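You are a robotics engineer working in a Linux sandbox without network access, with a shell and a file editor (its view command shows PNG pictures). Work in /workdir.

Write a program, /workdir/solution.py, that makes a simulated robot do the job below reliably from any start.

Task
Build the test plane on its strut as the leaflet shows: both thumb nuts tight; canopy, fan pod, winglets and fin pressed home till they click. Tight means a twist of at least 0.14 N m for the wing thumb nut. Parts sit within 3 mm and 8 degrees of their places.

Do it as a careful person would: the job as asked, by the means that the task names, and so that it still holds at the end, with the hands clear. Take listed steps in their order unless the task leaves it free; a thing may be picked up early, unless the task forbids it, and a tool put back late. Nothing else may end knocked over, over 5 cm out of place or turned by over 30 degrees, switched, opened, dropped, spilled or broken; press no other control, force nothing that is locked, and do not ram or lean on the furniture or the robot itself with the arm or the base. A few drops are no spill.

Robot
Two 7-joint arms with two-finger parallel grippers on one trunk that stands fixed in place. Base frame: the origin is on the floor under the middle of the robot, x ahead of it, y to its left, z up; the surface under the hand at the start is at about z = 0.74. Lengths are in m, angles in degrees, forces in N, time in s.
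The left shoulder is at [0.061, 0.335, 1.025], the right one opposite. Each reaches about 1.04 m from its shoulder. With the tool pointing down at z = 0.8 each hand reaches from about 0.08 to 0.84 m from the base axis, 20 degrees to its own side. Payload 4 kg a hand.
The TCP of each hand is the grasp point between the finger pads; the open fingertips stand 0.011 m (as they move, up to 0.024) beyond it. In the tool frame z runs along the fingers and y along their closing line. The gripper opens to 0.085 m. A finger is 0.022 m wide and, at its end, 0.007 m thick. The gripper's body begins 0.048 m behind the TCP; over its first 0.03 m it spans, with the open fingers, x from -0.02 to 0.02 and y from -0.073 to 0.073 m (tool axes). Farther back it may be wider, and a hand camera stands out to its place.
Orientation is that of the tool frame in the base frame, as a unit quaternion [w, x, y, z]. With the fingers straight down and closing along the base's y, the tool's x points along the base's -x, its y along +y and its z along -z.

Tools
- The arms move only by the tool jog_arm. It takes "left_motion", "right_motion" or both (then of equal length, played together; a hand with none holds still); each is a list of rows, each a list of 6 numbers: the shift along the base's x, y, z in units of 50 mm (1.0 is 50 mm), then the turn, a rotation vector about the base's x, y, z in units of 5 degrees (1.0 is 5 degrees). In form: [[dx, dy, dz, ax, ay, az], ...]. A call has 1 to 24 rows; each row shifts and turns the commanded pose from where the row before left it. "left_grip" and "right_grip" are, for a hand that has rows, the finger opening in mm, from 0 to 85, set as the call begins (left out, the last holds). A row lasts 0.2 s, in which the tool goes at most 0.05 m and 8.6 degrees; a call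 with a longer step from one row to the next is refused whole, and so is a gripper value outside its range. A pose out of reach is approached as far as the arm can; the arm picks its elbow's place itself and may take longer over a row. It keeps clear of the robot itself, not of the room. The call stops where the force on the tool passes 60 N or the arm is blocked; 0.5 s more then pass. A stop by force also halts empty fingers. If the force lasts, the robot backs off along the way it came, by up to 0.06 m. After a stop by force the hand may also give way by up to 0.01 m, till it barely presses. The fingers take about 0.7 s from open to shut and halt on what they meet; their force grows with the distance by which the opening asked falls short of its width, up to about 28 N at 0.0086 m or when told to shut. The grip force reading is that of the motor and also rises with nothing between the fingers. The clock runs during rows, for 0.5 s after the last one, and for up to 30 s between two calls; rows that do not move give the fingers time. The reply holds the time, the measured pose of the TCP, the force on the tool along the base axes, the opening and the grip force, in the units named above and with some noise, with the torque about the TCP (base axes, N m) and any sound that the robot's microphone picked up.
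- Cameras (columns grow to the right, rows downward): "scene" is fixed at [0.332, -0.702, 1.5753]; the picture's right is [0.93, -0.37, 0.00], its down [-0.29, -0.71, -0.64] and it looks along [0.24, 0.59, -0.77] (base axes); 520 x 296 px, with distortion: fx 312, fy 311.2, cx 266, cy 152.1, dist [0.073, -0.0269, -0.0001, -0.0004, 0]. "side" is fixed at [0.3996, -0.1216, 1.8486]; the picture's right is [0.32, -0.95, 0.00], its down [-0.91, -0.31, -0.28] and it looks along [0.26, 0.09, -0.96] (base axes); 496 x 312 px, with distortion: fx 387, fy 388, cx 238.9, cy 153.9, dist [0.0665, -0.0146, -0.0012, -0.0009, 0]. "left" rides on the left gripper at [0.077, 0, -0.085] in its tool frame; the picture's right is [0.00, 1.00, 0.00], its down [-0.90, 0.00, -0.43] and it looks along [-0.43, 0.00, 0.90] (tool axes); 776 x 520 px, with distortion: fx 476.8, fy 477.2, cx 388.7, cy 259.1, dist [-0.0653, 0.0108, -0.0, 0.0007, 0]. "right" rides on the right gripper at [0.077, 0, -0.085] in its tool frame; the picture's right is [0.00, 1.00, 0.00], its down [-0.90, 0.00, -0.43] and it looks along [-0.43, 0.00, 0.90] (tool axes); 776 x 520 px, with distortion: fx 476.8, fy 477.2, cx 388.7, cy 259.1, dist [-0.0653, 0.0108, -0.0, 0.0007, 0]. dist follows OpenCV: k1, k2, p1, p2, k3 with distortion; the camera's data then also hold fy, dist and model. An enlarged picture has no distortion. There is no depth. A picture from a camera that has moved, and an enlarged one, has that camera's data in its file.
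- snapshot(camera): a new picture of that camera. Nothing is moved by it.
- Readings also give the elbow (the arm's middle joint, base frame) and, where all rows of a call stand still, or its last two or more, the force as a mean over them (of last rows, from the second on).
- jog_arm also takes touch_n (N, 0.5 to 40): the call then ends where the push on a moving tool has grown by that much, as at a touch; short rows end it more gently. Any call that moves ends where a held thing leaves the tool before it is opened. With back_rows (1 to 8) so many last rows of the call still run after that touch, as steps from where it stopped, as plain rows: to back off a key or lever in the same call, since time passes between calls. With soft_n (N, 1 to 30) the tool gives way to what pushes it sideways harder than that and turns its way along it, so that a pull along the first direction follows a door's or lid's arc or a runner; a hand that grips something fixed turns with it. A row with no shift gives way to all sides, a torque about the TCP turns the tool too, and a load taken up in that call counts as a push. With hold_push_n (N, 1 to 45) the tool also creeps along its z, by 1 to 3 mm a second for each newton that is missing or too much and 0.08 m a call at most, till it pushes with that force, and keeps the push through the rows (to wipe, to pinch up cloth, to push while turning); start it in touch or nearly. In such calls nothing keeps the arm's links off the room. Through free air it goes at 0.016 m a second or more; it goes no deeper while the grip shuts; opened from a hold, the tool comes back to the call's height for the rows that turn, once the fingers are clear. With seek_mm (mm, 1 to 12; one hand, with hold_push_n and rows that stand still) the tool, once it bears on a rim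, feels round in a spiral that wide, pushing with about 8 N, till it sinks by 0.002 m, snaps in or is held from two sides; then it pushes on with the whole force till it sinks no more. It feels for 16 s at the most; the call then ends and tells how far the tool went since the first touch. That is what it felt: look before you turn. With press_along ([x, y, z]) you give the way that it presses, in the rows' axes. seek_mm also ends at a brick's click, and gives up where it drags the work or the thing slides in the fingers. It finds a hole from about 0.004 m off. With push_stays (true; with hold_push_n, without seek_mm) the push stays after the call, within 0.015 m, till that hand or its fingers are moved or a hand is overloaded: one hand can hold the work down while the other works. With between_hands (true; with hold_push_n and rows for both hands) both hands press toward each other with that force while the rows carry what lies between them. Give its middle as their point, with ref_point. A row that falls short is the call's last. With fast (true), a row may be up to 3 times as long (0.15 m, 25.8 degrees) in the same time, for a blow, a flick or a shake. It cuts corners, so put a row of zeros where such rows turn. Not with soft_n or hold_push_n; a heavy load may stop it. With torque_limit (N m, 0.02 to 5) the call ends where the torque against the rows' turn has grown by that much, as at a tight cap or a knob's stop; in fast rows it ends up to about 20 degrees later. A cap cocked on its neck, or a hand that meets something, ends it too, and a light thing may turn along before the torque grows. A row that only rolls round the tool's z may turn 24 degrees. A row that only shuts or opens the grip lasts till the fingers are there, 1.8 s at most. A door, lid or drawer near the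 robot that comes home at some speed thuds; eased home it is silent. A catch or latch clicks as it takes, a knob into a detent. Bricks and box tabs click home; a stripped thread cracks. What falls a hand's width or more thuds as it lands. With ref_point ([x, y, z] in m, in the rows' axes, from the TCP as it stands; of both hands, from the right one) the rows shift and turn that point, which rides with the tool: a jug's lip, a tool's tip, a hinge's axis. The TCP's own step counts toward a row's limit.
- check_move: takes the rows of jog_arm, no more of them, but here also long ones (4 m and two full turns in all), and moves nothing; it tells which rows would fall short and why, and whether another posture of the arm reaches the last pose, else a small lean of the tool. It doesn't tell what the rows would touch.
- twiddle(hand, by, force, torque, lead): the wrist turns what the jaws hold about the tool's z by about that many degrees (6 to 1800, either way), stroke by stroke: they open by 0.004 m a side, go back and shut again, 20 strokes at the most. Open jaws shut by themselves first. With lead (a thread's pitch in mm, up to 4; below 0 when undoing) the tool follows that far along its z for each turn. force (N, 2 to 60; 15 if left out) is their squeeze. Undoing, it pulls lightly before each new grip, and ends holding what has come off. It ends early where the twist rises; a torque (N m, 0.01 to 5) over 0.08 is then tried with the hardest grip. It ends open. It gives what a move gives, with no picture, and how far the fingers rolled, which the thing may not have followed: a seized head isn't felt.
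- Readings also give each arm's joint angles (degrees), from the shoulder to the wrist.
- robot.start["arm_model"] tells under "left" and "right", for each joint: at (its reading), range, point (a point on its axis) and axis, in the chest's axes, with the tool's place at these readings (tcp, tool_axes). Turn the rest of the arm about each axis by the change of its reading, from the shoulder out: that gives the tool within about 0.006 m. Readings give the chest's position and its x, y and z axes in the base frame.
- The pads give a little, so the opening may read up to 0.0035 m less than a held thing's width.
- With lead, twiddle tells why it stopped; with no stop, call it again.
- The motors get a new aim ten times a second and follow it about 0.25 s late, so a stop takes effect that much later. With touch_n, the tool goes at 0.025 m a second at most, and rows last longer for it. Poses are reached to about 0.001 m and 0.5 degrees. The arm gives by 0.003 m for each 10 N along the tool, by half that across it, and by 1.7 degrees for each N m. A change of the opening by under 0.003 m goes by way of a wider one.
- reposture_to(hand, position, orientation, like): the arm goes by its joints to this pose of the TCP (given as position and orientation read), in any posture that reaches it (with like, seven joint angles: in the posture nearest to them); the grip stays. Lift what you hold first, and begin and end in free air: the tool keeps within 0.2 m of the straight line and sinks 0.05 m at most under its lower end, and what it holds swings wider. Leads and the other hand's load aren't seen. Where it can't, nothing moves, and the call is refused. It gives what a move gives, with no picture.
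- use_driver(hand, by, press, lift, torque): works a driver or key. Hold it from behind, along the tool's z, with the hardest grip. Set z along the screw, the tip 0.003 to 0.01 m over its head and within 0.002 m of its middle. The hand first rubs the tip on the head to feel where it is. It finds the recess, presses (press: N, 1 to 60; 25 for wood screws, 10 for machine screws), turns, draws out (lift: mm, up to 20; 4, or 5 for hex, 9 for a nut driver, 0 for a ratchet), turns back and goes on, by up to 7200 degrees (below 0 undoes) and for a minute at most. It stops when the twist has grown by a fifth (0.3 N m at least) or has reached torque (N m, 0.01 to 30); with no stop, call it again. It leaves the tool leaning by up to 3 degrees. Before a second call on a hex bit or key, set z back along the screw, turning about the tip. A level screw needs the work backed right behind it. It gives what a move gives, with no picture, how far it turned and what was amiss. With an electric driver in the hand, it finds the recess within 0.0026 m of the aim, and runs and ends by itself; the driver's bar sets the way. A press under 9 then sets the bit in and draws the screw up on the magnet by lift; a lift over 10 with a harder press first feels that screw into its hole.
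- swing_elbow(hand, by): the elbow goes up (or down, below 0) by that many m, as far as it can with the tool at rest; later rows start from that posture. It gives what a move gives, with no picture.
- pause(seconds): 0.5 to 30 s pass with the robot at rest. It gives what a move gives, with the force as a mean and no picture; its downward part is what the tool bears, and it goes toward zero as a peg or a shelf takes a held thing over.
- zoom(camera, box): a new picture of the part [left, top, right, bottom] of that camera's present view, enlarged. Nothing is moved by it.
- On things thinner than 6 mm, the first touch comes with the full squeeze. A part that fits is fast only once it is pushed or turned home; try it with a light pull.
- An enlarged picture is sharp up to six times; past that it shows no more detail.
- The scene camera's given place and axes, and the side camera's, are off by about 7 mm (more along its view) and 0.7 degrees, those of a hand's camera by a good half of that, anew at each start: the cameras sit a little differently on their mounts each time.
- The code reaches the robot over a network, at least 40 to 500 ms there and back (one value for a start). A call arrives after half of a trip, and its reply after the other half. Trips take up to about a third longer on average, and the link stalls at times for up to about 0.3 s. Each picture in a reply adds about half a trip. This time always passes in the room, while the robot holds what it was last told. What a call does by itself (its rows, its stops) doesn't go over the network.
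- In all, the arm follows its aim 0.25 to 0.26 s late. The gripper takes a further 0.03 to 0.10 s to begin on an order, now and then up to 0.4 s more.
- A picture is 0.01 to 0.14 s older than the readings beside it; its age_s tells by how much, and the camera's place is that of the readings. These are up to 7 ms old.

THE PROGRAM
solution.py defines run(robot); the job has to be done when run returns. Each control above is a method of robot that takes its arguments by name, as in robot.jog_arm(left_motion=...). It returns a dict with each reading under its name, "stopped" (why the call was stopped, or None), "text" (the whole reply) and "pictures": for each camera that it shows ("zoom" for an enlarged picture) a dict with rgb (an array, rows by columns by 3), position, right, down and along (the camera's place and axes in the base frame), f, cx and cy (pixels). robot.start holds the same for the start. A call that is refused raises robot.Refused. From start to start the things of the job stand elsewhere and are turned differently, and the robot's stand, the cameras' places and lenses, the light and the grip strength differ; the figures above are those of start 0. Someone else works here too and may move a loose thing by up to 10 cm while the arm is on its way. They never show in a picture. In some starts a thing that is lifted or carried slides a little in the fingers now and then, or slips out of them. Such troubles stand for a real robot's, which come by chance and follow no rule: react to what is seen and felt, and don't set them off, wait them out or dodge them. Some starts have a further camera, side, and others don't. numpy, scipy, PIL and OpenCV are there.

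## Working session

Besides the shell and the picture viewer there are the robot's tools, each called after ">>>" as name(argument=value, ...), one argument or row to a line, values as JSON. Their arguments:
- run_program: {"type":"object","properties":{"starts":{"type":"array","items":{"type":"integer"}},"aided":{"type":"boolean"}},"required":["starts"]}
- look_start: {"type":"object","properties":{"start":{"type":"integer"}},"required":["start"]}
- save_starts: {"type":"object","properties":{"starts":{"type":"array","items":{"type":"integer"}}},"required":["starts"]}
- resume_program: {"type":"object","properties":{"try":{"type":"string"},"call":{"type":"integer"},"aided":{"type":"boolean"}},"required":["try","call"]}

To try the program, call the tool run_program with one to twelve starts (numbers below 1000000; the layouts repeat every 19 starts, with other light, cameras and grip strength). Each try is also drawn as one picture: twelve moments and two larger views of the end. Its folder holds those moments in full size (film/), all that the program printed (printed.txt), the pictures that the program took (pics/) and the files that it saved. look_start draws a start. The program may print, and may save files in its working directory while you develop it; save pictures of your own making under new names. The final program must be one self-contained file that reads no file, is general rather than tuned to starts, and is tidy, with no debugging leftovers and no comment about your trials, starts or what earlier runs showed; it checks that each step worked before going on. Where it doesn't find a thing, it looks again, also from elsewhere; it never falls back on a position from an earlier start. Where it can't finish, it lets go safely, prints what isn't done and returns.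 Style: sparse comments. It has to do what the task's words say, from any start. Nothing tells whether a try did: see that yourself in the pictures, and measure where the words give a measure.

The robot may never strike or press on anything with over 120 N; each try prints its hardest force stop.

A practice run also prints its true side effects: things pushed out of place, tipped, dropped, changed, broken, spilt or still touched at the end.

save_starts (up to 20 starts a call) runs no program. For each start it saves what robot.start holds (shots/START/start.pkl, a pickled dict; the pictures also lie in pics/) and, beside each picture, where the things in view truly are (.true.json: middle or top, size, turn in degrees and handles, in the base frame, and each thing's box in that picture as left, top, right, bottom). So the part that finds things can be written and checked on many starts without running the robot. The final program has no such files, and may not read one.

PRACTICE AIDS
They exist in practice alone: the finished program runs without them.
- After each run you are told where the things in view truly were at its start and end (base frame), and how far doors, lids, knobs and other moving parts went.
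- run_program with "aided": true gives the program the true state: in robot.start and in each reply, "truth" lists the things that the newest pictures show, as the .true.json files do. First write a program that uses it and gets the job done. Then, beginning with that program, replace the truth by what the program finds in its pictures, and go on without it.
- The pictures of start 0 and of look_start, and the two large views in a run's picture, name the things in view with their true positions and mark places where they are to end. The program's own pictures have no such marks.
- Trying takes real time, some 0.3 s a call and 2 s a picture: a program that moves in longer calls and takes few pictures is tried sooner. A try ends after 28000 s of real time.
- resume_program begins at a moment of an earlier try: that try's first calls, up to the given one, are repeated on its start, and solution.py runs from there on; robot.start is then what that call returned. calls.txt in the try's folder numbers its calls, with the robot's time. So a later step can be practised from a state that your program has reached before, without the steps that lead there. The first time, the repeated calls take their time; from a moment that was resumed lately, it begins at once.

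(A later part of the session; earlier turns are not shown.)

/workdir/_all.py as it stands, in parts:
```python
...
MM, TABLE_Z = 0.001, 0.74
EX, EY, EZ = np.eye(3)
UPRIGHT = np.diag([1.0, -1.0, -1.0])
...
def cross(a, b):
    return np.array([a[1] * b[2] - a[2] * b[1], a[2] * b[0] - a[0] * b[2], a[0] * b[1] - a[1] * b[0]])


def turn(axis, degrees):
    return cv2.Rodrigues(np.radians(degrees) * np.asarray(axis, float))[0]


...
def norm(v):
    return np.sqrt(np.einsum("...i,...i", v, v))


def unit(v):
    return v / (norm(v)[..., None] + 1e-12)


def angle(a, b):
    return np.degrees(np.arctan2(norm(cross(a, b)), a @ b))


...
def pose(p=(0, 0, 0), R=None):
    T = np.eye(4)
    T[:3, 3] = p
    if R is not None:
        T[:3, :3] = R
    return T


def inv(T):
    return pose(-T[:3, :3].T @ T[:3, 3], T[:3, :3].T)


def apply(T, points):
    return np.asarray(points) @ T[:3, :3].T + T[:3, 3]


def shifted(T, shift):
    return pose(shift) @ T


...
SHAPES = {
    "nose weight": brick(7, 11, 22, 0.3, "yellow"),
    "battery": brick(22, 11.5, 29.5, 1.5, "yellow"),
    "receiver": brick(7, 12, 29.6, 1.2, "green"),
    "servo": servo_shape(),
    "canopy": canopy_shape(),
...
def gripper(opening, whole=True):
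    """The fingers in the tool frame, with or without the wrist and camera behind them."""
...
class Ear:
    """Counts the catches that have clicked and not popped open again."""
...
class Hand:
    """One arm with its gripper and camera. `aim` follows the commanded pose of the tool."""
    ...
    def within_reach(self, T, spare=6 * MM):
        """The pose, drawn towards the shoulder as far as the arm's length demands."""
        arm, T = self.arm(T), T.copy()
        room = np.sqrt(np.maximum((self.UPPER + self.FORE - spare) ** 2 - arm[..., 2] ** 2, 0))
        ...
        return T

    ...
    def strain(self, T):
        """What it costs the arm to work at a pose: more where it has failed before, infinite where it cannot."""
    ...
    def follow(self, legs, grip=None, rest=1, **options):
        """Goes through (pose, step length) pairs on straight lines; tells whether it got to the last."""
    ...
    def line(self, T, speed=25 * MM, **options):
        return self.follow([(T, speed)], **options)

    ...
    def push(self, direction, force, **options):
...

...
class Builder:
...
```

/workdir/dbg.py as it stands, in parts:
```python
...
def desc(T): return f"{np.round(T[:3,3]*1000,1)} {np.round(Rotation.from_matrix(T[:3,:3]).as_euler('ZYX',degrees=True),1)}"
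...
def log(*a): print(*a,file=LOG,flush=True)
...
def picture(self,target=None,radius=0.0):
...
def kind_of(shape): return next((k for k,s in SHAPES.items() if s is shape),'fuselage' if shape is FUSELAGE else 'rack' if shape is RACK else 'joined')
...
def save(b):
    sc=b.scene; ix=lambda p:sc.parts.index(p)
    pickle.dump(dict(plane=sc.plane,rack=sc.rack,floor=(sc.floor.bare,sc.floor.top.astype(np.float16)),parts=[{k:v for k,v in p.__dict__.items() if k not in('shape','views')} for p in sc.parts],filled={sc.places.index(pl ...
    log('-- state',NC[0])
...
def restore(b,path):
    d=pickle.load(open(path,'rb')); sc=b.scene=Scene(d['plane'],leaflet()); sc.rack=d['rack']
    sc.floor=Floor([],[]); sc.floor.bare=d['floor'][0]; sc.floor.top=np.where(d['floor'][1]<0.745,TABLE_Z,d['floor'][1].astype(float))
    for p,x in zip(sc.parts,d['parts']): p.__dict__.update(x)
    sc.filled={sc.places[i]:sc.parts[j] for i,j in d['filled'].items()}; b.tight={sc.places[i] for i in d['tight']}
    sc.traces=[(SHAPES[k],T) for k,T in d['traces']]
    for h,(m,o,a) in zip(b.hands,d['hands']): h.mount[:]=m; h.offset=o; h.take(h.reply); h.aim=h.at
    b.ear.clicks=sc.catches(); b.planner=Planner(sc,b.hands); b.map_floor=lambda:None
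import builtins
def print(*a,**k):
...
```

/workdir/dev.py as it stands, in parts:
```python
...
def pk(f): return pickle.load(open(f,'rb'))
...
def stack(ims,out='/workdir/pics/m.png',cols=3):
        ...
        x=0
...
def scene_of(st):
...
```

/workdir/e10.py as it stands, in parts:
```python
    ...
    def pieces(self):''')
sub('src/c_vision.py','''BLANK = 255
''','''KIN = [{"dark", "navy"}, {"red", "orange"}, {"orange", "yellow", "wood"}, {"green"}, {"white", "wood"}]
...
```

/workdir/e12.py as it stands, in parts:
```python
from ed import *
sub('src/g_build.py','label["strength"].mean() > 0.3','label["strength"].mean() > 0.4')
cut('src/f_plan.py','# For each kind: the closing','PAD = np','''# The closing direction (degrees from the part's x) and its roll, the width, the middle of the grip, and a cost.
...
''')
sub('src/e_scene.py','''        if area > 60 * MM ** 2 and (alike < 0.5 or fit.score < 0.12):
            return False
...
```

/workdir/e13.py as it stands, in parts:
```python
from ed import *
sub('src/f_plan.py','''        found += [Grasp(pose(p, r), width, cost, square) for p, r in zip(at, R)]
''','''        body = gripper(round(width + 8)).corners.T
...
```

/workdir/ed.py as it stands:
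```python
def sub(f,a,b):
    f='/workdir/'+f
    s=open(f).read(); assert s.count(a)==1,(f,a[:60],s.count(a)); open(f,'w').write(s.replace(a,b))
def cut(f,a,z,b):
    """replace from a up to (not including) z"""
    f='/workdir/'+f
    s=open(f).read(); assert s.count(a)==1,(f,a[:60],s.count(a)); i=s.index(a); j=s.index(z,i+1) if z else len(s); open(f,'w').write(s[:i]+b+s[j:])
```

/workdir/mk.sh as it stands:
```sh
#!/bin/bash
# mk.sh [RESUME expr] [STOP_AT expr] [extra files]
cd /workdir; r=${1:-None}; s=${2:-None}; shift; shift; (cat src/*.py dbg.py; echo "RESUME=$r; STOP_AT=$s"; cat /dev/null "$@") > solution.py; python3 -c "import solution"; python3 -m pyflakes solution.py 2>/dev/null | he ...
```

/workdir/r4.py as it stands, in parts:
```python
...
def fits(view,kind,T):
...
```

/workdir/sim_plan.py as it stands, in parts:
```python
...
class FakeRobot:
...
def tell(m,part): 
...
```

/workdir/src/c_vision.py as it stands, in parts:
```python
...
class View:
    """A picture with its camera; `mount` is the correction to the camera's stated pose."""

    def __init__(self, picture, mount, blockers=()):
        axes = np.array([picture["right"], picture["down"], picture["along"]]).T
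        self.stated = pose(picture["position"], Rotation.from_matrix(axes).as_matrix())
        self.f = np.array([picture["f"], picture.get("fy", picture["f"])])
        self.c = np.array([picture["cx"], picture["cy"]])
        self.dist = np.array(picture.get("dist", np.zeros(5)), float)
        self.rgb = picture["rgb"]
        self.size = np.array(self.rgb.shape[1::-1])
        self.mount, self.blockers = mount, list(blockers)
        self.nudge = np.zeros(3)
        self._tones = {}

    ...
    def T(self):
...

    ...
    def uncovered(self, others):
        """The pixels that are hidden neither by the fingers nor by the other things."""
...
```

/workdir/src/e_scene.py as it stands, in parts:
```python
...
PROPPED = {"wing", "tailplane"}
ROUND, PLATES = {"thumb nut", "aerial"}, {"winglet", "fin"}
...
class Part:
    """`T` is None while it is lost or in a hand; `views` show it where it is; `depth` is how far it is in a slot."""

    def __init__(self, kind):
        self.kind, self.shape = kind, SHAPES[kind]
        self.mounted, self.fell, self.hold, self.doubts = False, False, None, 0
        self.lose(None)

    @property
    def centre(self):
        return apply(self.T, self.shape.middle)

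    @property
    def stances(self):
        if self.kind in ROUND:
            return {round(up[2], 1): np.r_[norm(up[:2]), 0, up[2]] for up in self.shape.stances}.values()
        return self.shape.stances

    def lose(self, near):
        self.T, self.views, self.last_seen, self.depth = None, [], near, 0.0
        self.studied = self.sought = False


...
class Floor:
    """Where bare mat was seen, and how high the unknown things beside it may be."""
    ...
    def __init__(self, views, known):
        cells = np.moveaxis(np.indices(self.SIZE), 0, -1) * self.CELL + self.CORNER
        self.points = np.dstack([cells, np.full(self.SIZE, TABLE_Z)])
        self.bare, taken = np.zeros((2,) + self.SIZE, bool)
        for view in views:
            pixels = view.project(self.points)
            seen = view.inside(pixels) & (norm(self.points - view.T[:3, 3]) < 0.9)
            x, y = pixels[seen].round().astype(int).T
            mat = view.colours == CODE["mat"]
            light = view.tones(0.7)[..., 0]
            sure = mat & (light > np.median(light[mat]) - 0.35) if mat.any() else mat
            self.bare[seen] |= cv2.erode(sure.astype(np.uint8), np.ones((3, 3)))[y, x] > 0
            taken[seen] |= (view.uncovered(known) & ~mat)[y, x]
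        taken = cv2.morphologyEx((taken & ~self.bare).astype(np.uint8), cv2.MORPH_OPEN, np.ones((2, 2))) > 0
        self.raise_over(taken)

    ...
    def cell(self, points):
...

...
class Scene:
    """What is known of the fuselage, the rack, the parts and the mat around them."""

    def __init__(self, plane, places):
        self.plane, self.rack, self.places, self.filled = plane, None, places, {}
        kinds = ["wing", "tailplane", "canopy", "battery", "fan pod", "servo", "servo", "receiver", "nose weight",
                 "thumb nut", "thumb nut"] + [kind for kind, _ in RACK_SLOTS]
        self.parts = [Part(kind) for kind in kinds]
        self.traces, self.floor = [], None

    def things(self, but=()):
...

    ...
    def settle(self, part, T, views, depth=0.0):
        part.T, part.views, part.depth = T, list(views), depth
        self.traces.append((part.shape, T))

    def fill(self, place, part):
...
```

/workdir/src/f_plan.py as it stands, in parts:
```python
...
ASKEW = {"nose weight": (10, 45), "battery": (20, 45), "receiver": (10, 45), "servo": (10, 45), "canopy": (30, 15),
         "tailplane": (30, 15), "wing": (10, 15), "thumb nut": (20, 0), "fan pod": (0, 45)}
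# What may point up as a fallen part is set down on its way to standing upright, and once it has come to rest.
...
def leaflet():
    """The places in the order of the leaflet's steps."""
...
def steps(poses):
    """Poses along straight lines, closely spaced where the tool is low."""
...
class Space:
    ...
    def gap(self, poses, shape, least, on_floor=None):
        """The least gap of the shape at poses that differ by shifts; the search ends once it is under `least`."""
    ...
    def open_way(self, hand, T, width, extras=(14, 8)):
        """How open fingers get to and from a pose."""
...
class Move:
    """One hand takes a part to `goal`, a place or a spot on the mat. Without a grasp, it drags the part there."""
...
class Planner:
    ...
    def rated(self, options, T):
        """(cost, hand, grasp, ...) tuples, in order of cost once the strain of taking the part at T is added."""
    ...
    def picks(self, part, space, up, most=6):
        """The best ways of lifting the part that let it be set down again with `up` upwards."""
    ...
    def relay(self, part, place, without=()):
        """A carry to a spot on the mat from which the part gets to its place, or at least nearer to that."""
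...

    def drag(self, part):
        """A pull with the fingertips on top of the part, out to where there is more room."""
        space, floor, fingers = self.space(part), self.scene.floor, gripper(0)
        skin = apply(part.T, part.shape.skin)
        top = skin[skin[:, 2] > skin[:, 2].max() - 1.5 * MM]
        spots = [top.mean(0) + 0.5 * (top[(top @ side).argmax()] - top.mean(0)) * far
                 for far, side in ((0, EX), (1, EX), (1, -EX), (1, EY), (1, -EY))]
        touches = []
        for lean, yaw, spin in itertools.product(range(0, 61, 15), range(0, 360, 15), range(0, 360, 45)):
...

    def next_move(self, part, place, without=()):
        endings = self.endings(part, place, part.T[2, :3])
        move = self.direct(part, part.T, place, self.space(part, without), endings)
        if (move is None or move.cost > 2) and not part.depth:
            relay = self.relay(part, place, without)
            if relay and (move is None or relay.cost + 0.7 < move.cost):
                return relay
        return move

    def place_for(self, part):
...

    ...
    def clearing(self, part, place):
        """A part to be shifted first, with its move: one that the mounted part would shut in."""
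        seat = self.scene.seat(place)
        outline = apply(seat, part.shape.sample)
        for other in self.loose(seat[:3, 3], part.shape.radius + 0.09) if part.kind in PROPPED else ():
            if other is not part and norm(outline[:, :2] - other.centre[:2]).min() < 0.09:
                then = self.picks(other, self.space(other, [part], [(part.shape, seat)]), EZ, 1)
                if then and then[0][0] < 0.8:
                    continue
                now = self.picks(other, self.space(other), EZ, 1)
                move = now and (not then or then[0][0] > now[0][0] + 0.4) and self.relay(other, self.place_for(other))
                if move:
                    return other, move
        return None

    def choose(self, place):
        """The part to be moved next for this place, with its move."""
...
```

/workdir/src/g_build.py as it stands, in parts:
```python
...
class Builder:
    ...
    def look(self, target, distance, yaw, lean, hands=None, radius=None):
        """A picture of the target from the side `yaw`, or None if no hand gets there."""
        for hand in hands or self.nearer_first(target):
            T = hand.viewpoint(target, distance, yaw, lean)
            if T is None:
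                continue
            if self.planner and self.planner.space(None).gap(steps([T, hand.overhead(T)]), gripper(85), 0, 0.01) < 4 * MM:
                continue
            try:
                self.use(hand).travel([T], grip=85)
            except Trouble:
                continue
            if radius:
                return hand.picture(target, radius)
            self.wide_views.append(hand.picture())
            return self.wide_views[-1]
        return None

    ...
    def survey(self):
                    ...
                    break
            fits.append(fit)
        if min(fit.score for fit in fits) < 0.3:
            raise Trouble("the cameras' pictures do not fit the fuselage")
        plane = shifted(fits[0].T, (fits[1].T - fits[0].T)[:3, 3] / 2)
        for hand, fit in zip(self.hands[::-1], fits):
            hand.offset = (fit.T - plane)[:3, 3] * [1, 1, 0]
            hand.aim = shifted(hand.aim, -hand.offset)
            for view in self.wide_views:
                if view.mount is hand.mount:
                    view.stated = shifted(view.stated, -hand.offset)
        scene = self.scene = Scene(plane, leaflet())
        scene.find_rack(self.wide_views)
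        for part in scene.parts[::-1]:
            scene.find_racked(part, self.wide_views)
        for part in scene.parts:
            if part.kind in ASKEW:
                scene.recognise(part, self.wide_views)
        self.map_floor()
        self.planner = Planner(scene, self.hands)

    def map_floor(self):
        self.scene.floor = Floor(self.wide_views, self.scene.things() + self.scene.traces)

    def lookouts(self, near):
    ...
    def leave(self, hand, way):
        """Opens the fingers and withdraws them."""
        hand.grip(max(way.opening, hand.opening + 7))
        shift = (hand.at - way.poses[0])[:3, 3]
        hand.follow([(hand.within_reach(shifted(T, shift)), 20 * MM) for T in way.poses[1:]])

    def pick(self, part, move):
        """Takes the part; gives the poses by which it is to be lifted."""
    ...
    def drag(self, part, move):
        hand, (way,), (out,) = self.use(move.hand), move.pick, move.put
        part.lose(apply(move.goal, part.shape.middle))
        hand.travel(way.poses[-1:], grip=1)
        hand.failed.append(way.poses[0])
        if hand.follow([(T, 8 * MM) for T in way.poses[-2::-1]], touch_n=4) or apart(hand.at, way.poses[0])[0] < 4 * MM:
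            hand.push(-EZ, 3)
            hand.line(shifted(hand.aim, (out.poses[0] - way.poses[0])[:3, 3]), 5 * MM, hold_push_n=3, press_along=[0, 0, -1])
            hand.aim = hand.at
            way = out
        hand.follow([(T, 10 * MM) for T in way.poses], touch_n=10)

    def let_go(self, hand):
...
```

```bash
cd /workdir && cp -r src old/src_038 && cat > e1.py <<'E'
from ed import *
sub('src/c_vision.py','''        self.nudge = np.zeros(3)
''','''        self.nudge, self.known = np.zeros(3), []
''')
sub('src/c_vision.py','''    """A picture with its camera; `mount` is the correction to the camera's stated pose."""''',
'''    """A picture with its camera; `mount` corrects the camera's stated pose, and the `known` things may show in it."""''')
sub('src/e_scene.py','(view.uncovered(known) & ~mat)','(view.uncovered(view.known + known) & ~mat)')
sub('src/e_scene.py','''    def __init__(self, plane, places):
        self.plane, self.rack, self.places, self.filled = plane, None, places, {}''','''    def __init__(self, plane, places, wide_views=()):
        self.plane, self.rack, self.places, self.filled = plane, None, places, {}''')
sub('src/e_scene.py','self.traces, self.floor = [], None','self.wide_views, self.floor = wide_views, None')
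sub('src/e_scene.py','''        self.traces.append((part.shape, T))
''','''        for view in self.wide_views:
            view.known.append((part.shape, T))

    def map_floor(self):
        self.floor = Floor(self.wide_views, self.things())
''')
sub('src/g_build.py','''            self.wide_views.append(hand.picture())
            return self.wide_views[-1]''','''            view = hand.picture()
            view.known = self.scene.things() if self.scene else []
            self.wide_views.append(view)
            return view''')
sub('src/g_build.py','Scene(plane, leaflet())','Scene(plane, leaflet(), self.wide_views)')
sub('src/g_build.py','''        self.map_floor()
        self.planner = Planner(scene, self.hands)

    def map_floor(self):
        self.scene.floor = Floor(self.wide_views, self.scene.things() + self.scene.traces)
''','''        scene.map_floor()
        self.planner = Planner(scene, self.hands)
''')
sub('src/g_build.py','''        self.map_floor()
''','''        scene.map_floor()
''')
sub('dbg.py',',traces=[(kind_of(s),T) for s,T in sc.traces]','')
sub('dbg.py',"    sc.traces=[(SHAPES[k],T) for k,T in d['traces']]\n",'')
sub('dbg.py','b.map_floor=lambda:None','sc.map_floor=lambda:None')
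sub('src/f_plan.py','"tailplane": (30, 15)','"tailplane": (10, 15)')
cut('src/f_plan.py','    def drag(self, part):','    def next_move','''    def pulls(self, part, space):
        """The best shifts of the part over the mat, out to where there is more room, after their costs."""
        floor, found = self.scene.floor, []
        room = floor.room(self.scene.things([part]))
        for far, yaw in itertools.product((0.04, 0.07, 0.1), range(0, 360, 20)):
            pull = turn(EZ, yaw) @ EX * far
            path = [shifted(part.T, pull * u + 2 * MM * EZ) for u in np.linspace(0.15, 1, 10)]
            if space.gap(path, part.shape, 0, 0) >= 0:
                easy = min(abs(norm((part.centre + pull - hand.shoulder)[:2]) - 0.54) for hand in self.hands)
                gain = 40 * min(room[floor.cell(part.centre + pull)], 0.06) - 10 * part.on_edge * pull @ part.T[:3, 2]
                found.append((8 * (far + easy) - gain, pull))
        return sorted(found, key=lambda rated: rated[0])[:12]

    def touches(self, part, pull):
        """Where fingertips can start to shift the part, behind it or on top: a cost, the point and its way."""
        skin = apply(part.T, part.shape.skin)
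        top = skin[skin[:, 2] > skin[:, 2].max() - 1.5 * MM]
        for far, side in (0, EX), (0.5, EX), (0.5, -EX), (0.5, EY), (0.5, -EY):
            yield 0.7 + far, top.mean(0) + far * (top[(top @ side).argmax()] - top.mean(0)) + 3 * MM * EZ, pull
        way, side = unit(pull), unit(cross(EZ, pull))
        along, across = (skin - part.centre) @ way, (skin - part.centre) @ side
        for share in (0, 0.45, -0.45) * (not part.on_edge):
            aside = share * across.max()
            point = part.centre + aside * side + (along[np.abs(across - aside) < 8 * MM].min() - 0.022) * way
            yield abs(share), np.r_[point[:2], TABLE_Z + 1.5 * MM], pull + 0.012 * way

    def drag(self, part):
        """A shift of the part with the shut fingers."""
        space, whole, fingers, turns, tips = self.space(part), self.space(None), gripper(0), [], []
        for lean, yaw, spin in itertools.product(range(0, 61, 15), range(0, 360, 20), range(0, 360, 60)):
            R = turn(EZ, yaw) @ turn(EY, lean) @ turn(EZ, spin) @ UPRIGHT
            corners = fingers.corners @ R.T
            tip = corners[corners[:, 2] < corners[:, 2].min() + 0.5 * MM].mean(0)
            if (lean or not spin) and norm(tip) < 0.03:
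                turns.append(pose(-tip, R))
        options, ways = [], {}
        for (cost, pull), hand in itertools.product(self.pulls(part, space), self.hands):
            for more, point, stroke in self.touches(part, pull):
                starts, ends = (pose(at) @ np.array(turns) for at in (point, point + stroke))
                costs = cost + more + np.maximum(hand.strain(starts), hand.strain(ends))
                options += [(*option, hand, pull) for option in zip(costs, starts, ends) if option[0] < np.inf]
        best = None
        for cost, start, end, hand, pull in sorted(options, key=lambda option: option[0]):
            if best and cost > best.cost - 0.2:
                break
            key = hand, start.tobytes()
            way = ways[key] = ways[key] if key in ways else whole.open_way(hand, start, 0, (0,))
            out = way and space.gap(steps([start, end]), fingers, 1 * MM, 0) >= 1 * MM and space.open_way(hand, end, 0, (0,))
            if out and (not best or cost + way.cost + out.cost < best.cost):
                best = Move(hand, None, (way,), shifted(part.T, pull), (out,), cost)
        return best

''')
sub('src/f_plan.py','fingers, turns, tips = self.space(part), self.space(None), gripper(0), [], []','fingers, turns = self.space(part), self.space(None), gripper(0), []')
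cut('src/f_plan.py','''                then = self.picks(other''','''                if move:
                    return other, move
        return None''','''                upright = angle(other.T[:3, 2], EZ) < 30
                then = upright and self.picks(other, self.space(other, [part], [(part.shape, seat)]), EZ, 1)
                if then and then[0][0] < min([0.8] + [now[0] + 0.4 for now in self.picks(other, self.space(other), EZ, 1)]):
                    continue
                move = self.relay(other, self.place_for(other)) or (not then and self.drag(other))
''')
sub('src/e_scene.py','''    @property
    def stances(self):
        if self.kind in ROUND''','''    @property
    def on_edge(self):
        return self.kind in PROPPED and abs(self.T[2, 2]) < 0.7

    @property
    def stances(self):
        if self.kind in ROUND''')
E
python3 e1.py; grep -n 'def clearing' -A22 src/f_plan.py
```

```text
405:    def clearing(self, part, place):
406-        """A part to be shifted first, with its move: one that the mounted part would shut in."""
407-        seat = self.scene.seat(place)
408-        outline = apply(seat, part.shape.sample)
409-        for other in self.loose(seat[:3, 3], part.shape.radius + 0.09) if part.kind in PROPPED else ():
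410-            if other is not part and norm(outline[:, :2] - other.centre[:2]).min() < 0.09:
411-                upright = angle(other.T[:3, 2], EZ) < 30
412-                then = upright and self.picks(other, self.space(other, [part], [(part.shape, seat)]), EZ, 1)
413-                if then and then[0][0] < min([0.8] + [now[0] + 0.4 for now in self.picks(other, self.space(other), EZ, 1)]):
414-                    continue
415-                move = self.relay(other, self.place_for(other)) or (not then and self.drag(other))
416-                if move:
417-                    return other, move
418-        return None
419-
420-    def choose(self, place):
421-        """The part to be moved next for this place, with its move."""
422-        parts = [p for p in self.scene.parts if p.kind == place.kind and p.T is not None and not p.mounted]
423-        moves = [(part, move) for part in parts for move in [self.next_move(part, place)] if move]
424-        if moves:
425-            part, move = min(moves, key=lambda pair: pair[1].cost)
426-            return (move.offset is not None and self.clearing(part, place)) or (part, move)
427-        for part in parts:
```

```bash
cd /workdir && cat > e2.py <<'E'
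from ed import *
sub('src/f_plan.py','then[0][0] < min([0.8]','then[0][0] < max([0.8]')
sub('src/g_build.py','''            hand.push(-EZ, 3)
            hand.line(shifted(hand.aim, (out.poses[0] - way.poses[0])[:3, 3]), 5 * MM, hold_push_n=3, press_along=[0, 0, -1])
            hand.aim = hand.at
            way = out
''','''            stroke = (out.poses[0] - way.poses[0])[:3, 3]
            if apply(way.poses[0], gripper(0).corners)[:, 2].min() < TABLE_Z + 4 * MM:
                hand.line(shifted(hand.aim, stroke), 5 * MM, touch_n=6)
            else:
                hand.push(-EZ, 3)
                hand.line(shifted(hand.aim, stroke), 5 * MM, hold_push_n=3, press_along=[0, 0, -1])
            hand.aim = hand.at
            way = out
''')
sub('src/g_build.py','''        hand.follow([(T, 10 * MM) for T in way.poses], touch_n=10)
''','''        shift = (hand.at - way.poses[0])[:3, 3]
        hand.follow([(hand.within_reach(shifted(T, shift)), 10 * MM) for T in way.poses[1:]], touch_n=10)
''')
E
python3 e2.py; cat > t2.py <<'E'
from sim_plan import *
def setup(folder,n):
    st=pk(f'runs/{folder}/state{n}.pk'); sc=scene_of(st); s=int(folder.split('start')[1])%19
    start=pk(f'shots/{s}/start.pkl'); robot=FakeRobot(start)
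    hands=[Hand(robot,side,start,Ear()) for side in('left','right')]
    return sc,hands,Planner(sc,hands)
def show(c):
    if not c: print(c); return
    p,m=c; print(p.kind,tell(m,p),'cost %.2f'%m.cost,desc(p.T),'->',desc(m.goal))
    if not m.grasp: print('  tool',m.hand.side,desc(m.pick[0].poses[0]),'tilt',angle(m.pick[0].poses[0][:3,2],-EZ).round(),'tip in part',np.round(apply(inv(p.T)@m.pick[0].poses[0],[0,0,0.0245])*1000),'to',desc(m.put[0].poses[0]))
if __name__=='__main__':
    sc,hands,pl=setup('038_start80',373)
    wing=sc.parts[0]; place=sc.places[7]; print(wing.mounted, wing.T is not None and desc(wing.T))
    wing.mounted=False; sc.filled.pop(place,None); wing.T=pose([0.45,0.3,0.74]); t=time.time(); show(pl.choose(place)); print(time.time()-t)
    sc,hands,pl=setup('038_start80',547); t=time.time(); pod=[p for p in sc.parts if p.kind=='fan pod'][0]; pod.T=pk('runs/038_start80/ident547.pk')['T']; show(pl.choose(sc.places[12])); print(time.time()-t)
    for folder in ('038_start78','037_start65'):
        L=open(f'runs/{folder}/log.txt').read().split('\n'); i=[k for k,l in enumerate(L) if l.startswith('== MOVE tailplane')][0]
        n=[l for l in L[:i] if l.startswith('-- state')][-1].split()[-1]; print(L[i])
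        sc,hands,pl=setup(folder,n); tp=sc.parts[1]
        tp.T=[f for f in pk(f'runs/{folder}/fits.pk') if f[1]=='tailplane' and f[4]=='either_end'][0][3]
        t=time.time(); show(pl.choose(sc.places[6])); print(time.time()-t)
E
python3 t2.py
```

```text
True [ 624.79 -105.83  820.77] ypr [89.96 -0.43  0.18]
fan pod l>relay w41 36/5 c5.3* cost 5.35 [598.29 -66.11 775.16] ypr [  97.73   -0.43 -131.19] -> [ 5.1112e+02 -3.7000e-01  7.5540e+02] ypr [ 30.   0. -90.]
1.8828442096710205
None
18.049077033996582
== MOVE tailplane left relay w36 sqFalse tilt 24/24 cost 2.5 from [666.5 773.1 751.1] [116.5 -33.5  -0.1] to [398.8 180.  751.2] [-180.   -33.5   -0.1]
tailplane DRAG cost 1.04 [666.47 773.09 751.12] ypr [ 1.1647e+02 -3.3500e+01 -8.0000e-02] -> [616.47 686.49 751.12] ypr [ 1.1647e+02 -3.3500e+01 -8.0000e-02]
  tool left [661.7  789.67 794.25] ypr [ -79.15    7.44 -166.94] tilt 15.0 tip in part [26. -9.  6.] to [611.7  703.07 794.25] ypr [ -79.15    7.44 -166.94]
1.185201644897461
== MOVE tailplane left relay w37 sqFalse tilt 19/19 cost 3.3 from [573.8 365.4 748.6] [ 82.4 -22.8  -0.1] to [379.1   0.  747.9] [-180.   -22.8   -0.1]
tailplane l>relay w37 19/19 c3.3 cost 3.29 [573.8  365.41 748.55] ypr [ 8.235e+01 -2.284e+01 -8.000e-02] -> [379.13   0.   747.87] ypr [-1.7998e+02 -2.2840e+01 -8.0000e-02]
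0.6966574192047119
```

```bash
cd /workdir && grep -n -A12 'MOVE tailplane' runs/037_start65/log.txt | cut -c1-200 | head -16; cat > t3.py <<'E'
from t2 import *
ims=[]
for folder in ('038_start78','037_start65'):
    L=open(f'runs/{folder}/log.txt').read().split('\n'); i=[k for k,l in enumerate(L) if l.startswith('== MOVE tailplane')][0]
    n=[l for l in L[:i] if l.startswith('-- state')][-1].split()[-1]
    sc,hands,pl=setup(folder,n); tp=sc.parts[1]
    tp.T=[f for f in pk(f'runs/{folder}/fits.pk') if f[1]=='tailplane' and f[4]=='either_end'][0][3]
    i,j=sc.floor.cell(tp.centre); sl=np.s_[i-25:i+26,j-25:j+26]
    im=np.zeros((51,51,3),np.uint8); im[sc.floor.bare[sl]]=(0,120,100); im[sc.floor.top[sl]>0.745]=(200,200,200)
    im=Image.fromarray(im[::-1,::-1]).resize((612,612),Image.NEAREST); d=ImageDraw.Draw(im)
    c=sc.floor.points[i,j]
    for p in apply(tp.T,tp.shape.at): 
        u,v=306-(p[1]-c[1])*3000,306-(p[0]-c[0])*3000; d.point((u,v),fill=(255,128,0))
    ims.append(im)
    k=[l for l in L[i:] if 0]
    v=[f for f in pk(f'runs/{folder}/fits.pk') if f[1]=='tailplane' and f[4] in('either_end',)][0][0]
    ims.append(Image.open(f'runs/{folder}/{v}.jpg').resize((776,520)))
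stack(ims,cols=2)
E
python3 t3.py
```

```text
296:== MOVE tailplane left relay w37 sqFalse tilt 19/19 cost 3.3 from [573.8 365.4 748.6] [ 82.4 -22.8  -0.1] to [379.1   0.  747.9] [-180.   -22.8   -0.1]
297-#175 t353 jog_ l motion=13 grip=51.0 -> [578.1 349.2 970.6] tilt19 F [0.0, -0.8, 1.1] w51.5 J [18. 28.]
298-#176 t354 repo l  -> [577.1 349.4 969.4] tilt18 F [0.1, 0.3, 0.0] w51.5 J [ 0. 18.]
299-#177 t356 jog_ l motion=6 -> [578.7 350.4 837.7] tilt18 F [-0.4, 0.0, 0.2] w51.5 J [ 3. 14.]
300-#178 picture v178 zoom
301-   fit check tailplane score 0.80 n878 moved [-0.1  0.1 -0.1] [ 0.1  0.1 -0.1]
302-   alike 0.94 4559
303-#179 t360 jog_ l touch_n=4 motion=9 -> [596.9 355.5 776.1] tilt18 F [-0.1, -0.4, 0.5] w50.9 J [ 4. 13.]
304-#180 t361 jog_ l touch_n=4 motion=2 -> [598.3 356.  771.8] tilt18 F [-0.7, 1.0, 0.0] w50.9 J [ 4. 13.]
305-#181 t363 jog_ l motion=3 grip=0.0 -> [601.9 357.1 780.1] tilt19 F [0.3, 0.3, 12.7] w19.4 J [ 3. 14.]
306-#182 t365 jog_ l motion=1 grip=51.0 -> [603.6 355.  788.7] tilt19 F [0.1, 0.6, -0.3] w51.1 J [ 2. 14.]
307-#183 t367 jog_ l motion=6 -> [578.2 349.8 837.7] tilt18 F [-0.6, 0.3, -0.3] w50.6 J [ 2. 14.]
308-!! TROUBLE the fingers missed the tailplane
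--
333:== MOVE tailplane left relay w40 sqFalse tilt 0/0 cost 2.0 from [573.6 359.  740.7] [69.6 -0.   0. ] to [380.  -0. 740.] [150.  -0.   0.]
334-#199 t398 jog_ l motion=15 grip=54.0 -> [601.6 348.6 969.2] tilt0 F [0.8, 0.2, -0.2] w54.0 J [18. 30.]
```

View /workdir/pics/m.png

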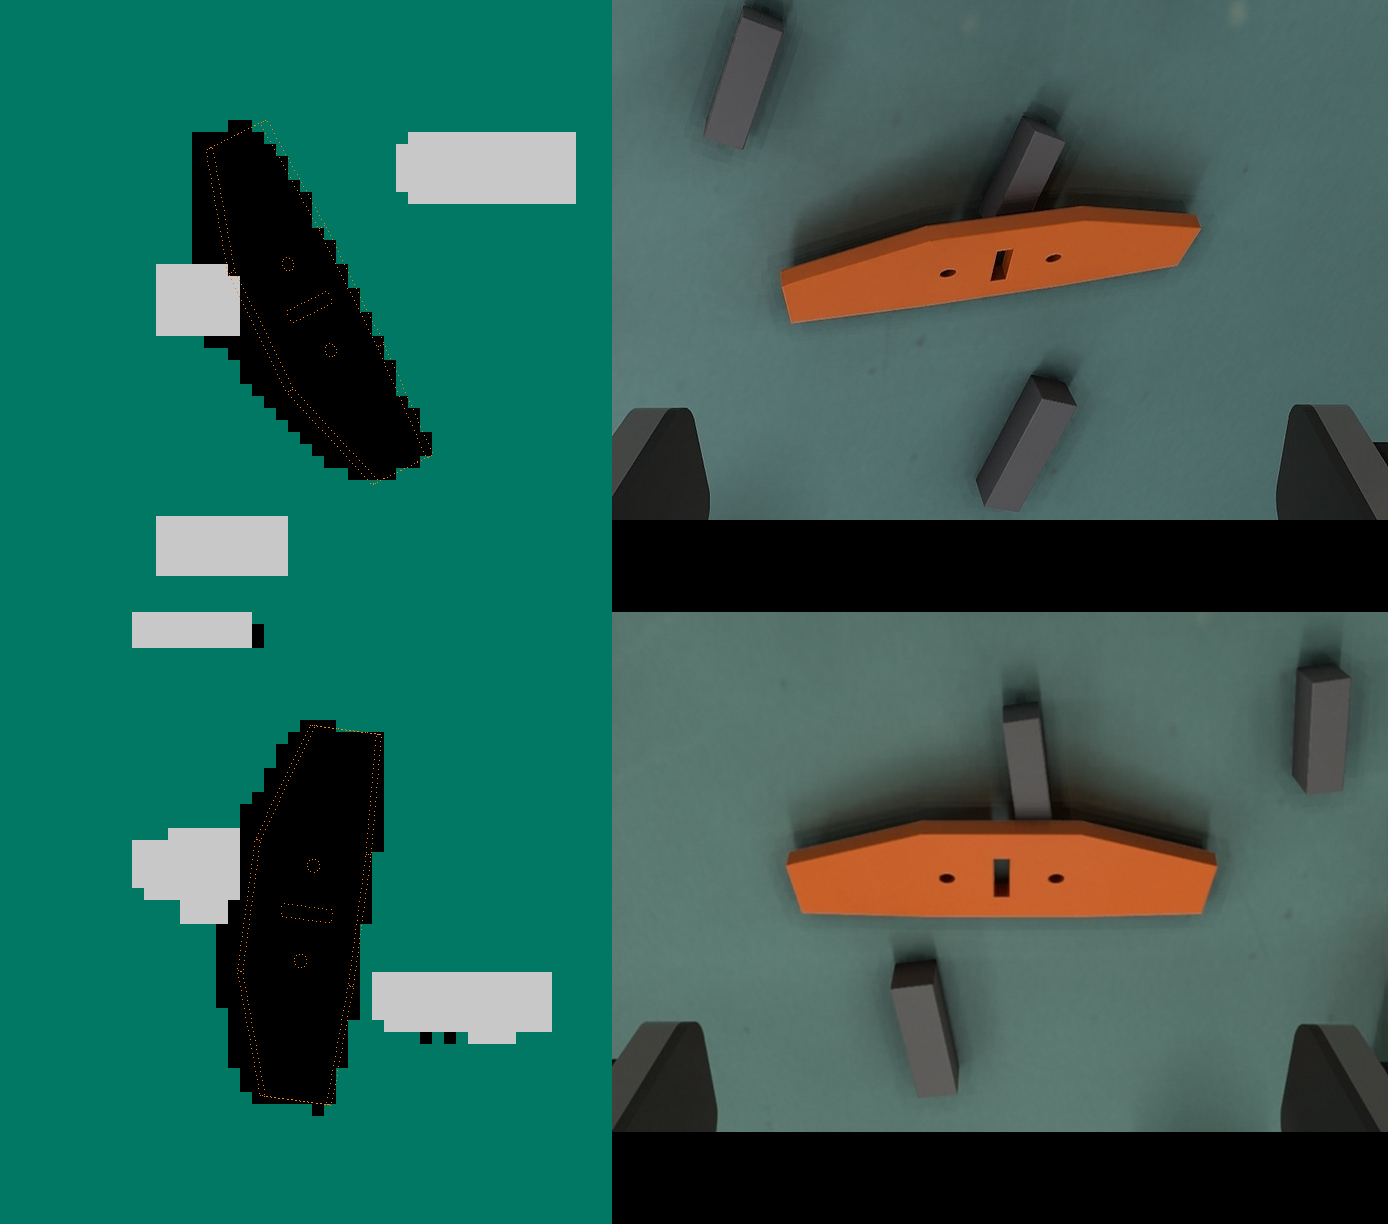

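```bash
cd /workdir && cat > e3.py <<'E'
from ed import *
sub('src/f_plan.py','"tailplane": (10, 15)','"tailplane": (0, 15)')
sub('src/f_plan.py','key=lambda rated: rated[0])[:12]','key=lambda rated: rated[0])[:24]')
sub('src/f_plan.py','yield 0.7 + far,','yield 1.2 + far,')
E
python3 e3.py; python3 t2.py
```

```text
True [ 624.79 -105.83  820.77] ypr [89.96 -0.43  0.18]
fan pod l>relay w41 36/5 c5.3* cost 5.35 [598.29 -66.11 775.16] ypr [  97.73   -0.43 -131.19] -> [ 5.1112e+02 -3.7000e-01  7.5540e+02] ypr [ 30.   0. -90.]
1.9283099174499512
fan pod DRAG cost 3.65 [598.27 -66.02 775.67] ypr [  97.76   -0.43 -131.65] -> [ 591.32 -105.42  775.67] ypr [  97.76   -0.43 -131.65]
  tool left [569.73 -15.75 761.79] ypr [ -40.  -60. -180.] tilt 60.0 tip in part [38. 15. 23.] to [560.7  -66.96 761.79] ypr [ -40.  -60. -180.]
40.042176485061646
== MOVE tailplane left relay w36 sqFalse tilt 24/24 cost 2.5 from [666.5 773.1 751.1] [116.5 -33.5  -0.1] to [398.8 180.  751.2] [-180.   -33.5   -0.1]
tailplane DRAG cost 0.87 [666.47 773.09 751.12] ypr [ 1.1647e+02 -3.3500e+01 -8.0000e-02] -> [616.47 686.49 751.12] ypr [ 1.1647e+02 -3.3500e+01 -8.0000e-02]
  tool left [719.82 828.19 766.34] ypr [180.  30. 180.] tilt 30.0 tip in part [ 13. -83. -16.] to [663.82 731.2  766.34] ypr [180.  30. 180.]
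0.7380819320678711
== MOVE tailplane left relay w37 sqFalse tilt 19/19 cost 3.3 from [573.8 365.4 748.6] [ 82.4 -22.8  -0.1] to [379.1   0.  747.9] [-180.   -22.8   -0.1]
tailplane DRAG cost 0.21 [573.8  365.41 748.55] ypr [ 8.235e+01 -2.284e+01 -8.000e-02] -> [479.83 399.62 748.55] ypr [ 8.235e+01 -2.284e+01 -8.000e-02]
  tool left [655.08 334.92 765.93] ypr [  0.   0. 180.] tilt 0.0 tip in part [-21. -85.   1.] to [549.83 373.23 765.93] ypr [  0.   0. 180.]
0.6688106060028076
```

```bash
cd /workdir && cat > only_tail.py <<'E'
def next_task(self):
    place=self.scene.places[6]
    if place in self.scene.filled: raise SystemExit
    return self.step,place
Builder.next_task=next_task
E
./mk.sh None None only_tail.py
```

```text
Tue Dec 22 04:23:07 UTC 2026
```

>>> run_program(
  starts=[78,59,65,27],
  aided=true,
)

```text
start 78: the program ran to its end; ended at 265 s after 109 calls; force stops 0; side effects: none; picture: runs/039_start78/film.png
truly, at the start (base frame, m): nose weight middle [0.757, 0.115, 0.751], turned -5.0 degrees; flight battery middle [0.601, 0.069, 0.755], turned -9.0 degrees; receiver middle [0.727, 0.057, 0.755], turned 129.0 degrees; tail servo middle [0.356, 0.083, 0.755], turned -99.0 degrees; tail servo middle [0.498, 0.296, 0.755], turned -128.0 degrees; main wing middle [0.471, 0.498, 0.752], turned 127.0 degrees; tailplane middle [0.667, 0.772, 0.753], turned -64.0 degrees; aerial middle [0.715, 0.165, 0.776], turned -90.0 degrees; canopy middle [0.7, 0.556, 0.752], turned -87.0 degrees; fan pod middle [0.512, -0.006, 0.763], turned -36.0 degrees; tail fin middle [0.585, 0.163, 0.779], turned -90.0 degrees; wing thumb nut middle [0.727, 0.275, 0.746], turned 143.0 degrees; winglet middle [0.63, 0.162, 0.77], turned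 -90.0 degrees; winglet middle [0.673, 0.162, 0.77], turned -90.0 degrees; scanner base middle [0.6, -0.48, 0.767], turned -90.0 degrees; sensor board middle [0.55, -0.265, 0.761], turned -90.0 degrees
truly, at the end (base frame, m): nose weight middle [0.757, 0.115, 0.751], turned -5.0 degrees; flight battery middle [0.601, 0.069, 0.755], turned -9.0 degrees; receiver middle [0.727, 0.057, 0.755], turned 129.0 degrees; tail servo middle [0.356, 0.083, 0.755], turned -99.0 degrees; tail servo middle [0.498, 0.296, 0.755], turned -128.0 degrees; main wing middle [0.471, 0.498, 0.752], turned 127.0 degrees; tailplane middle [0.625, 0.261, 0.822], turned -90.0 degrees; canopy middle [0.7, 0.556, 0.752], turned -87.0 degrees; fan pod middle [0.512, -0.006, 0.763], turned -36.0 degrees; tail fin middle [0.585, 0.163, 0.779], turned -90.0 degrees; wing thumb nut middle [0.727, 0.275, 0.746], turned 143.0 degrees; wing thumb nut middle [0.44, 0.219, 0.746], turned 158.0 degrees; winglet middle [0.63, 0.162, 0.77], turned -90.0 degrees; winglet middle [0.673, 0.162, 0.77], turned -90.0 degrees; leaflet middle [0.904, 0.43, 0.873], turned -90.0 degrees; sensor board middle [0.55, -0.265, 0.761], turned -90.0 degrees
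stopped on purpose
sim time 264.4 calls 109 pictures 28 cpu 32

start 59: the program ran to its end; ended at 238 s after 108 calls; force stops 0; side effects: none; picture: runs/039_start59/film.png
truly, at the start (base frame, m): nose weight middle [0.757, 0.115, 0.751], turned -5.0 degrees; flight battery middle [0.601, 0.069, 0.755], turned -9.0 degrees; receiver middle [0.727, 0.057, 0.755], turned 129.0 degrees; tail servo middle [0.356, 0.082, 0.755], turned -99.0 degrees; tail servo middle [0.498, 0.296, 0.755], turned -128.0 degrees; main wing middle [0.471, 0.498, 0.752], turned 127.0 degrees; tailplane middle [0.667, 0.771, 0.753], turned -64.0 degrees; aerial middle [0.715, 0.165, 0.776], turned -90.0 degrees; canopy middle [0.7, 0.555, 0.752], turned -87.0 degrees; fan pod middle [0.512, -0.006, 0.763], turned -36.0 degrees; tail fin middle [0.585, 0.163, 0.779], turned -90.0 degrees; wing thumb nut middle [0.727, 0.275, 0.746], turned 143.0 degrees; wing thumb nut middle [0.662, 0.314, 0.746], turned 157.0 degrees; winglet middle [0.63, 0.161, 0.77], turned -90.0 degrees; winglet middle [0.673, 0.161, 0.77], turned -90.0 degrees; scanner base middle [0.6, -0.48, 0.767], turned -90.0 degrees
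truly, at the end (base frame, m): nose weight middle [0.757, 0.115, 0.751], turned -5.0 degrees; flight battery middle [0.601, 0.069, 0.755], turned -9.0 degrees; receiver middle [0.727, 0.057, 0.755], turned 129.0 degrees; tail servo middle [0.356, 0.082, 0.755], turned -99.0 degrees; tail servo middle [0.498, 0.296, 0.755], turned -128.0 degrees; main wing middle [0.471, 0.498, 0.752], turned 127.0 degrees; tailplane middle [0.625, 0.26, 0.822], turned -90.0 degrees; aerial middle [0.715, 0.165, 0.776], turned -90.0 degrees; canopy middle [0.7, 0.555, 0.752], turned -87.0 degrees; fan pod middle [0.512, -0.006, 0.763], turned -36.0 degrees; tail fin middle [0.585, 0.163, 0.779], turned -90.0 degrees; wing thumb nut middle [0.727, 0.275, 0.746], turned 143.0 degrees; wing thumb nut middle [0.44, 0.223, 0.746], turned 158.0 degrees; winglet middle [0.63, 0.161, 0.77], turned -90.0 degrees; winglet middle [0.673, 0.161, 0.77], turned -90.0 degrees; leaflet middle [0.904, 0.43, 0.873], turned -90.0 degrees
stopped on purpose
sim time 238.2 calls 108 pictures 28 cpu 31

start 65: the program ran to its end; ended at 202 s after 90 calls; force stops 0; side effects: none; picture: runs/039_start65/film.png
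truly, at the start (base frame, m): nose weight middle [0.861, -0.191, 0.751], turned 38.0 degrees; flight battery middle [0.444, -0.424, 0.755], turned 86.0 degrees; receiver middle [0.546, -0.383, 0.755], turned 44.0 degrees; tail servo middle [0.453, -0.109, 0.755], turned -81.0 degrees; tail servo middle [0.646, -0.42, 0.755], turned 66.0 degrees; main wing middle [0.718, 0.181, 0.76], turned 1.0 degrees; tailplane middle [0.573, 0.364, 0.75], turned -98.0 degrees; aerial middle [0.715, -0.235, 0.776], turned -90.0 degrees; canopy middle [0.451, 0.16, 0.752], turned 180.0 degrees; fan pod middle [0.398, -0.126, 0.763], turned -107.0 degrees; tail fin middle [0.585, -0.237, 0.779], turned -90.0 degrees; wing thumb nut middle [0.505, -0.122, 0.746], turned 107.0 degrees; wing thumb nut middle [0.485, 0.096, 0.746], turned 96.0 degrees; winglet middle [0.63, -0.238, 0.77], turned -90.0 degrees; winglet middle [0.673, -0.238, 0.77], turned -90.0 degrees; leaflet middle [0.879, 0.091, 0.873], turned -86.0 degrees
truly, at the end (base frame, m): nose weight middle [0.861, -0.191, 0.751], turned 38.0 degrees; flight battery middle [0.444, -0.424, 0.755], turned 86.0 degrees; receiver middle [0.546, -0.383, 0.755], turned 44.0 degrees; tail servo middle [0.453, -0.109, 0.755], turned -81.0 degrees; tail servo middle [0.646, -0.42, 0.755], turned 66.0 degrees; main wing middle [0.718, 0.181, 0.76], turned 1.0 degrees; tailplane middle [0.625, -0.14, 0.822], turned -90.0 degrees; aerial middle [0.715, -0.235, 0.776], turned -90.0 degrees; canopy middle [0.451, 0.16, 0.752], turned 180.0 degrees; fan pod middle [0.398, -0.126, 0.763], turned -107.0 degrees; tail fin middle [0.585, -0.237, 0.779], turned -90.0 degrees; wing thumb nut middle [0.505, -0.122, 0.746], turned 107.0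 degrees; wing thumb nut middle [0.485, 0.096, 0.746], turned 96.0 degrees; winglet middle [0.63, -0.238, 0.77], turned -90.0 degrees; winglet middle [0.673, -0.238, 0.77], turned -90.0 degrees; leaflet middle [0.879, 0.091, 0.873], turned -86.0 degrees
stopped on purpose
sim time 201.9 calls 90 pictures 25 cpu 25

start 27: the program ran to its end; ended at 513 s after 221 calls; force stops 0; side effects: none; picture: runs/039_start27/film.png
truly, at the start (base frame, m): nose weight middle [0.861, -0.191, 0.751], turned 38.0 degrees; flight battery middle [0.444, -0.424, 0.755], turned 86.0 degrees; receiver middle [0.546, -0.383, 0.755], turned 43.0 degrees; tail servo middle [0.453, -0.11, 0.755], turned -81.0 degrees; tail servo middle [0.645, -0.42, 0.755], turned 66.0 degrees; main wing middle [0.718, 0.181, 0.76], turned 1.0 degrees; tailplane middle [0.574, 0.364, 0.75], turned -98.0 degrees; aerial middle [0.715, -0.235, 0.776], turned -90.0 degrees; canopy middle [0.451, 0.16, 0.752], turned 180.0 degrees; fan pod middle [0.398, -0.126, 0.763], turned -107.0 degrees; tail fin middle [0.585, -0.237, 0.779], turned -90.0 degrees; wing thumb nut middle [0.505, -0.122, 0.746], turned 107.0 degrees; wing thumb nut middle [0.485, 0.095, 0.746], turned 96.0 degrees; winglet middle [0.63, -0.239, 0.77], turned -90.0 degrees; winglet middle [0.673, -0.239, 0.77], turned -90.0 degrees
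truly, at the end (base frame, m): nose weight middle [0.861, -0.191, 0.751], turned 38.0 degrees; flight battery middle [0.444, -0.424, 0.755], turned 86.0 degrees; receiver middle [0.546, -0.383, 0.755], turned 43.0 degrees; tail servo middle [0.453, -0.11, 0.755], turned -81.0 degrees; tail servo middle [0.645, -0.42, 0.755], turned 66.0 degrees; main wing middle [0.718, 0.181, 0.76], turned 1.0 degrees; tailplane middle [0.625, -0.14, 0.822], turned -90.0 degrees; aerial middle [0.715, -0.235, 0.776], turned -90.0 degrees; canopy middle [0.451, 0.16, 0.752], turned 180.0 degrees; fan pod middle [0.398, -0.126, 0.763], turned -107.0 degrees; tail fin middle [0.585, -0.237, 0.779], turned -90.0 degrees; wing thumb nut middle [0.505, -0.122, 0.746], turned 108.0 degrees; wing thumb nut middle [0.485, 0.095, 0.746], turned 96.0 degrees; winglet middle [0.63, -0.239, 0.77], turned -90.0 degrees; winglet middle [0.673, -0.239, 0.77], turned -90.0 degrees; leaflet middle [0.879, 0.091, 0.873], turned -86.0 degrees
stopped on purpose
sim time 512.9 calls 221 pictures 50 cpu 70
```

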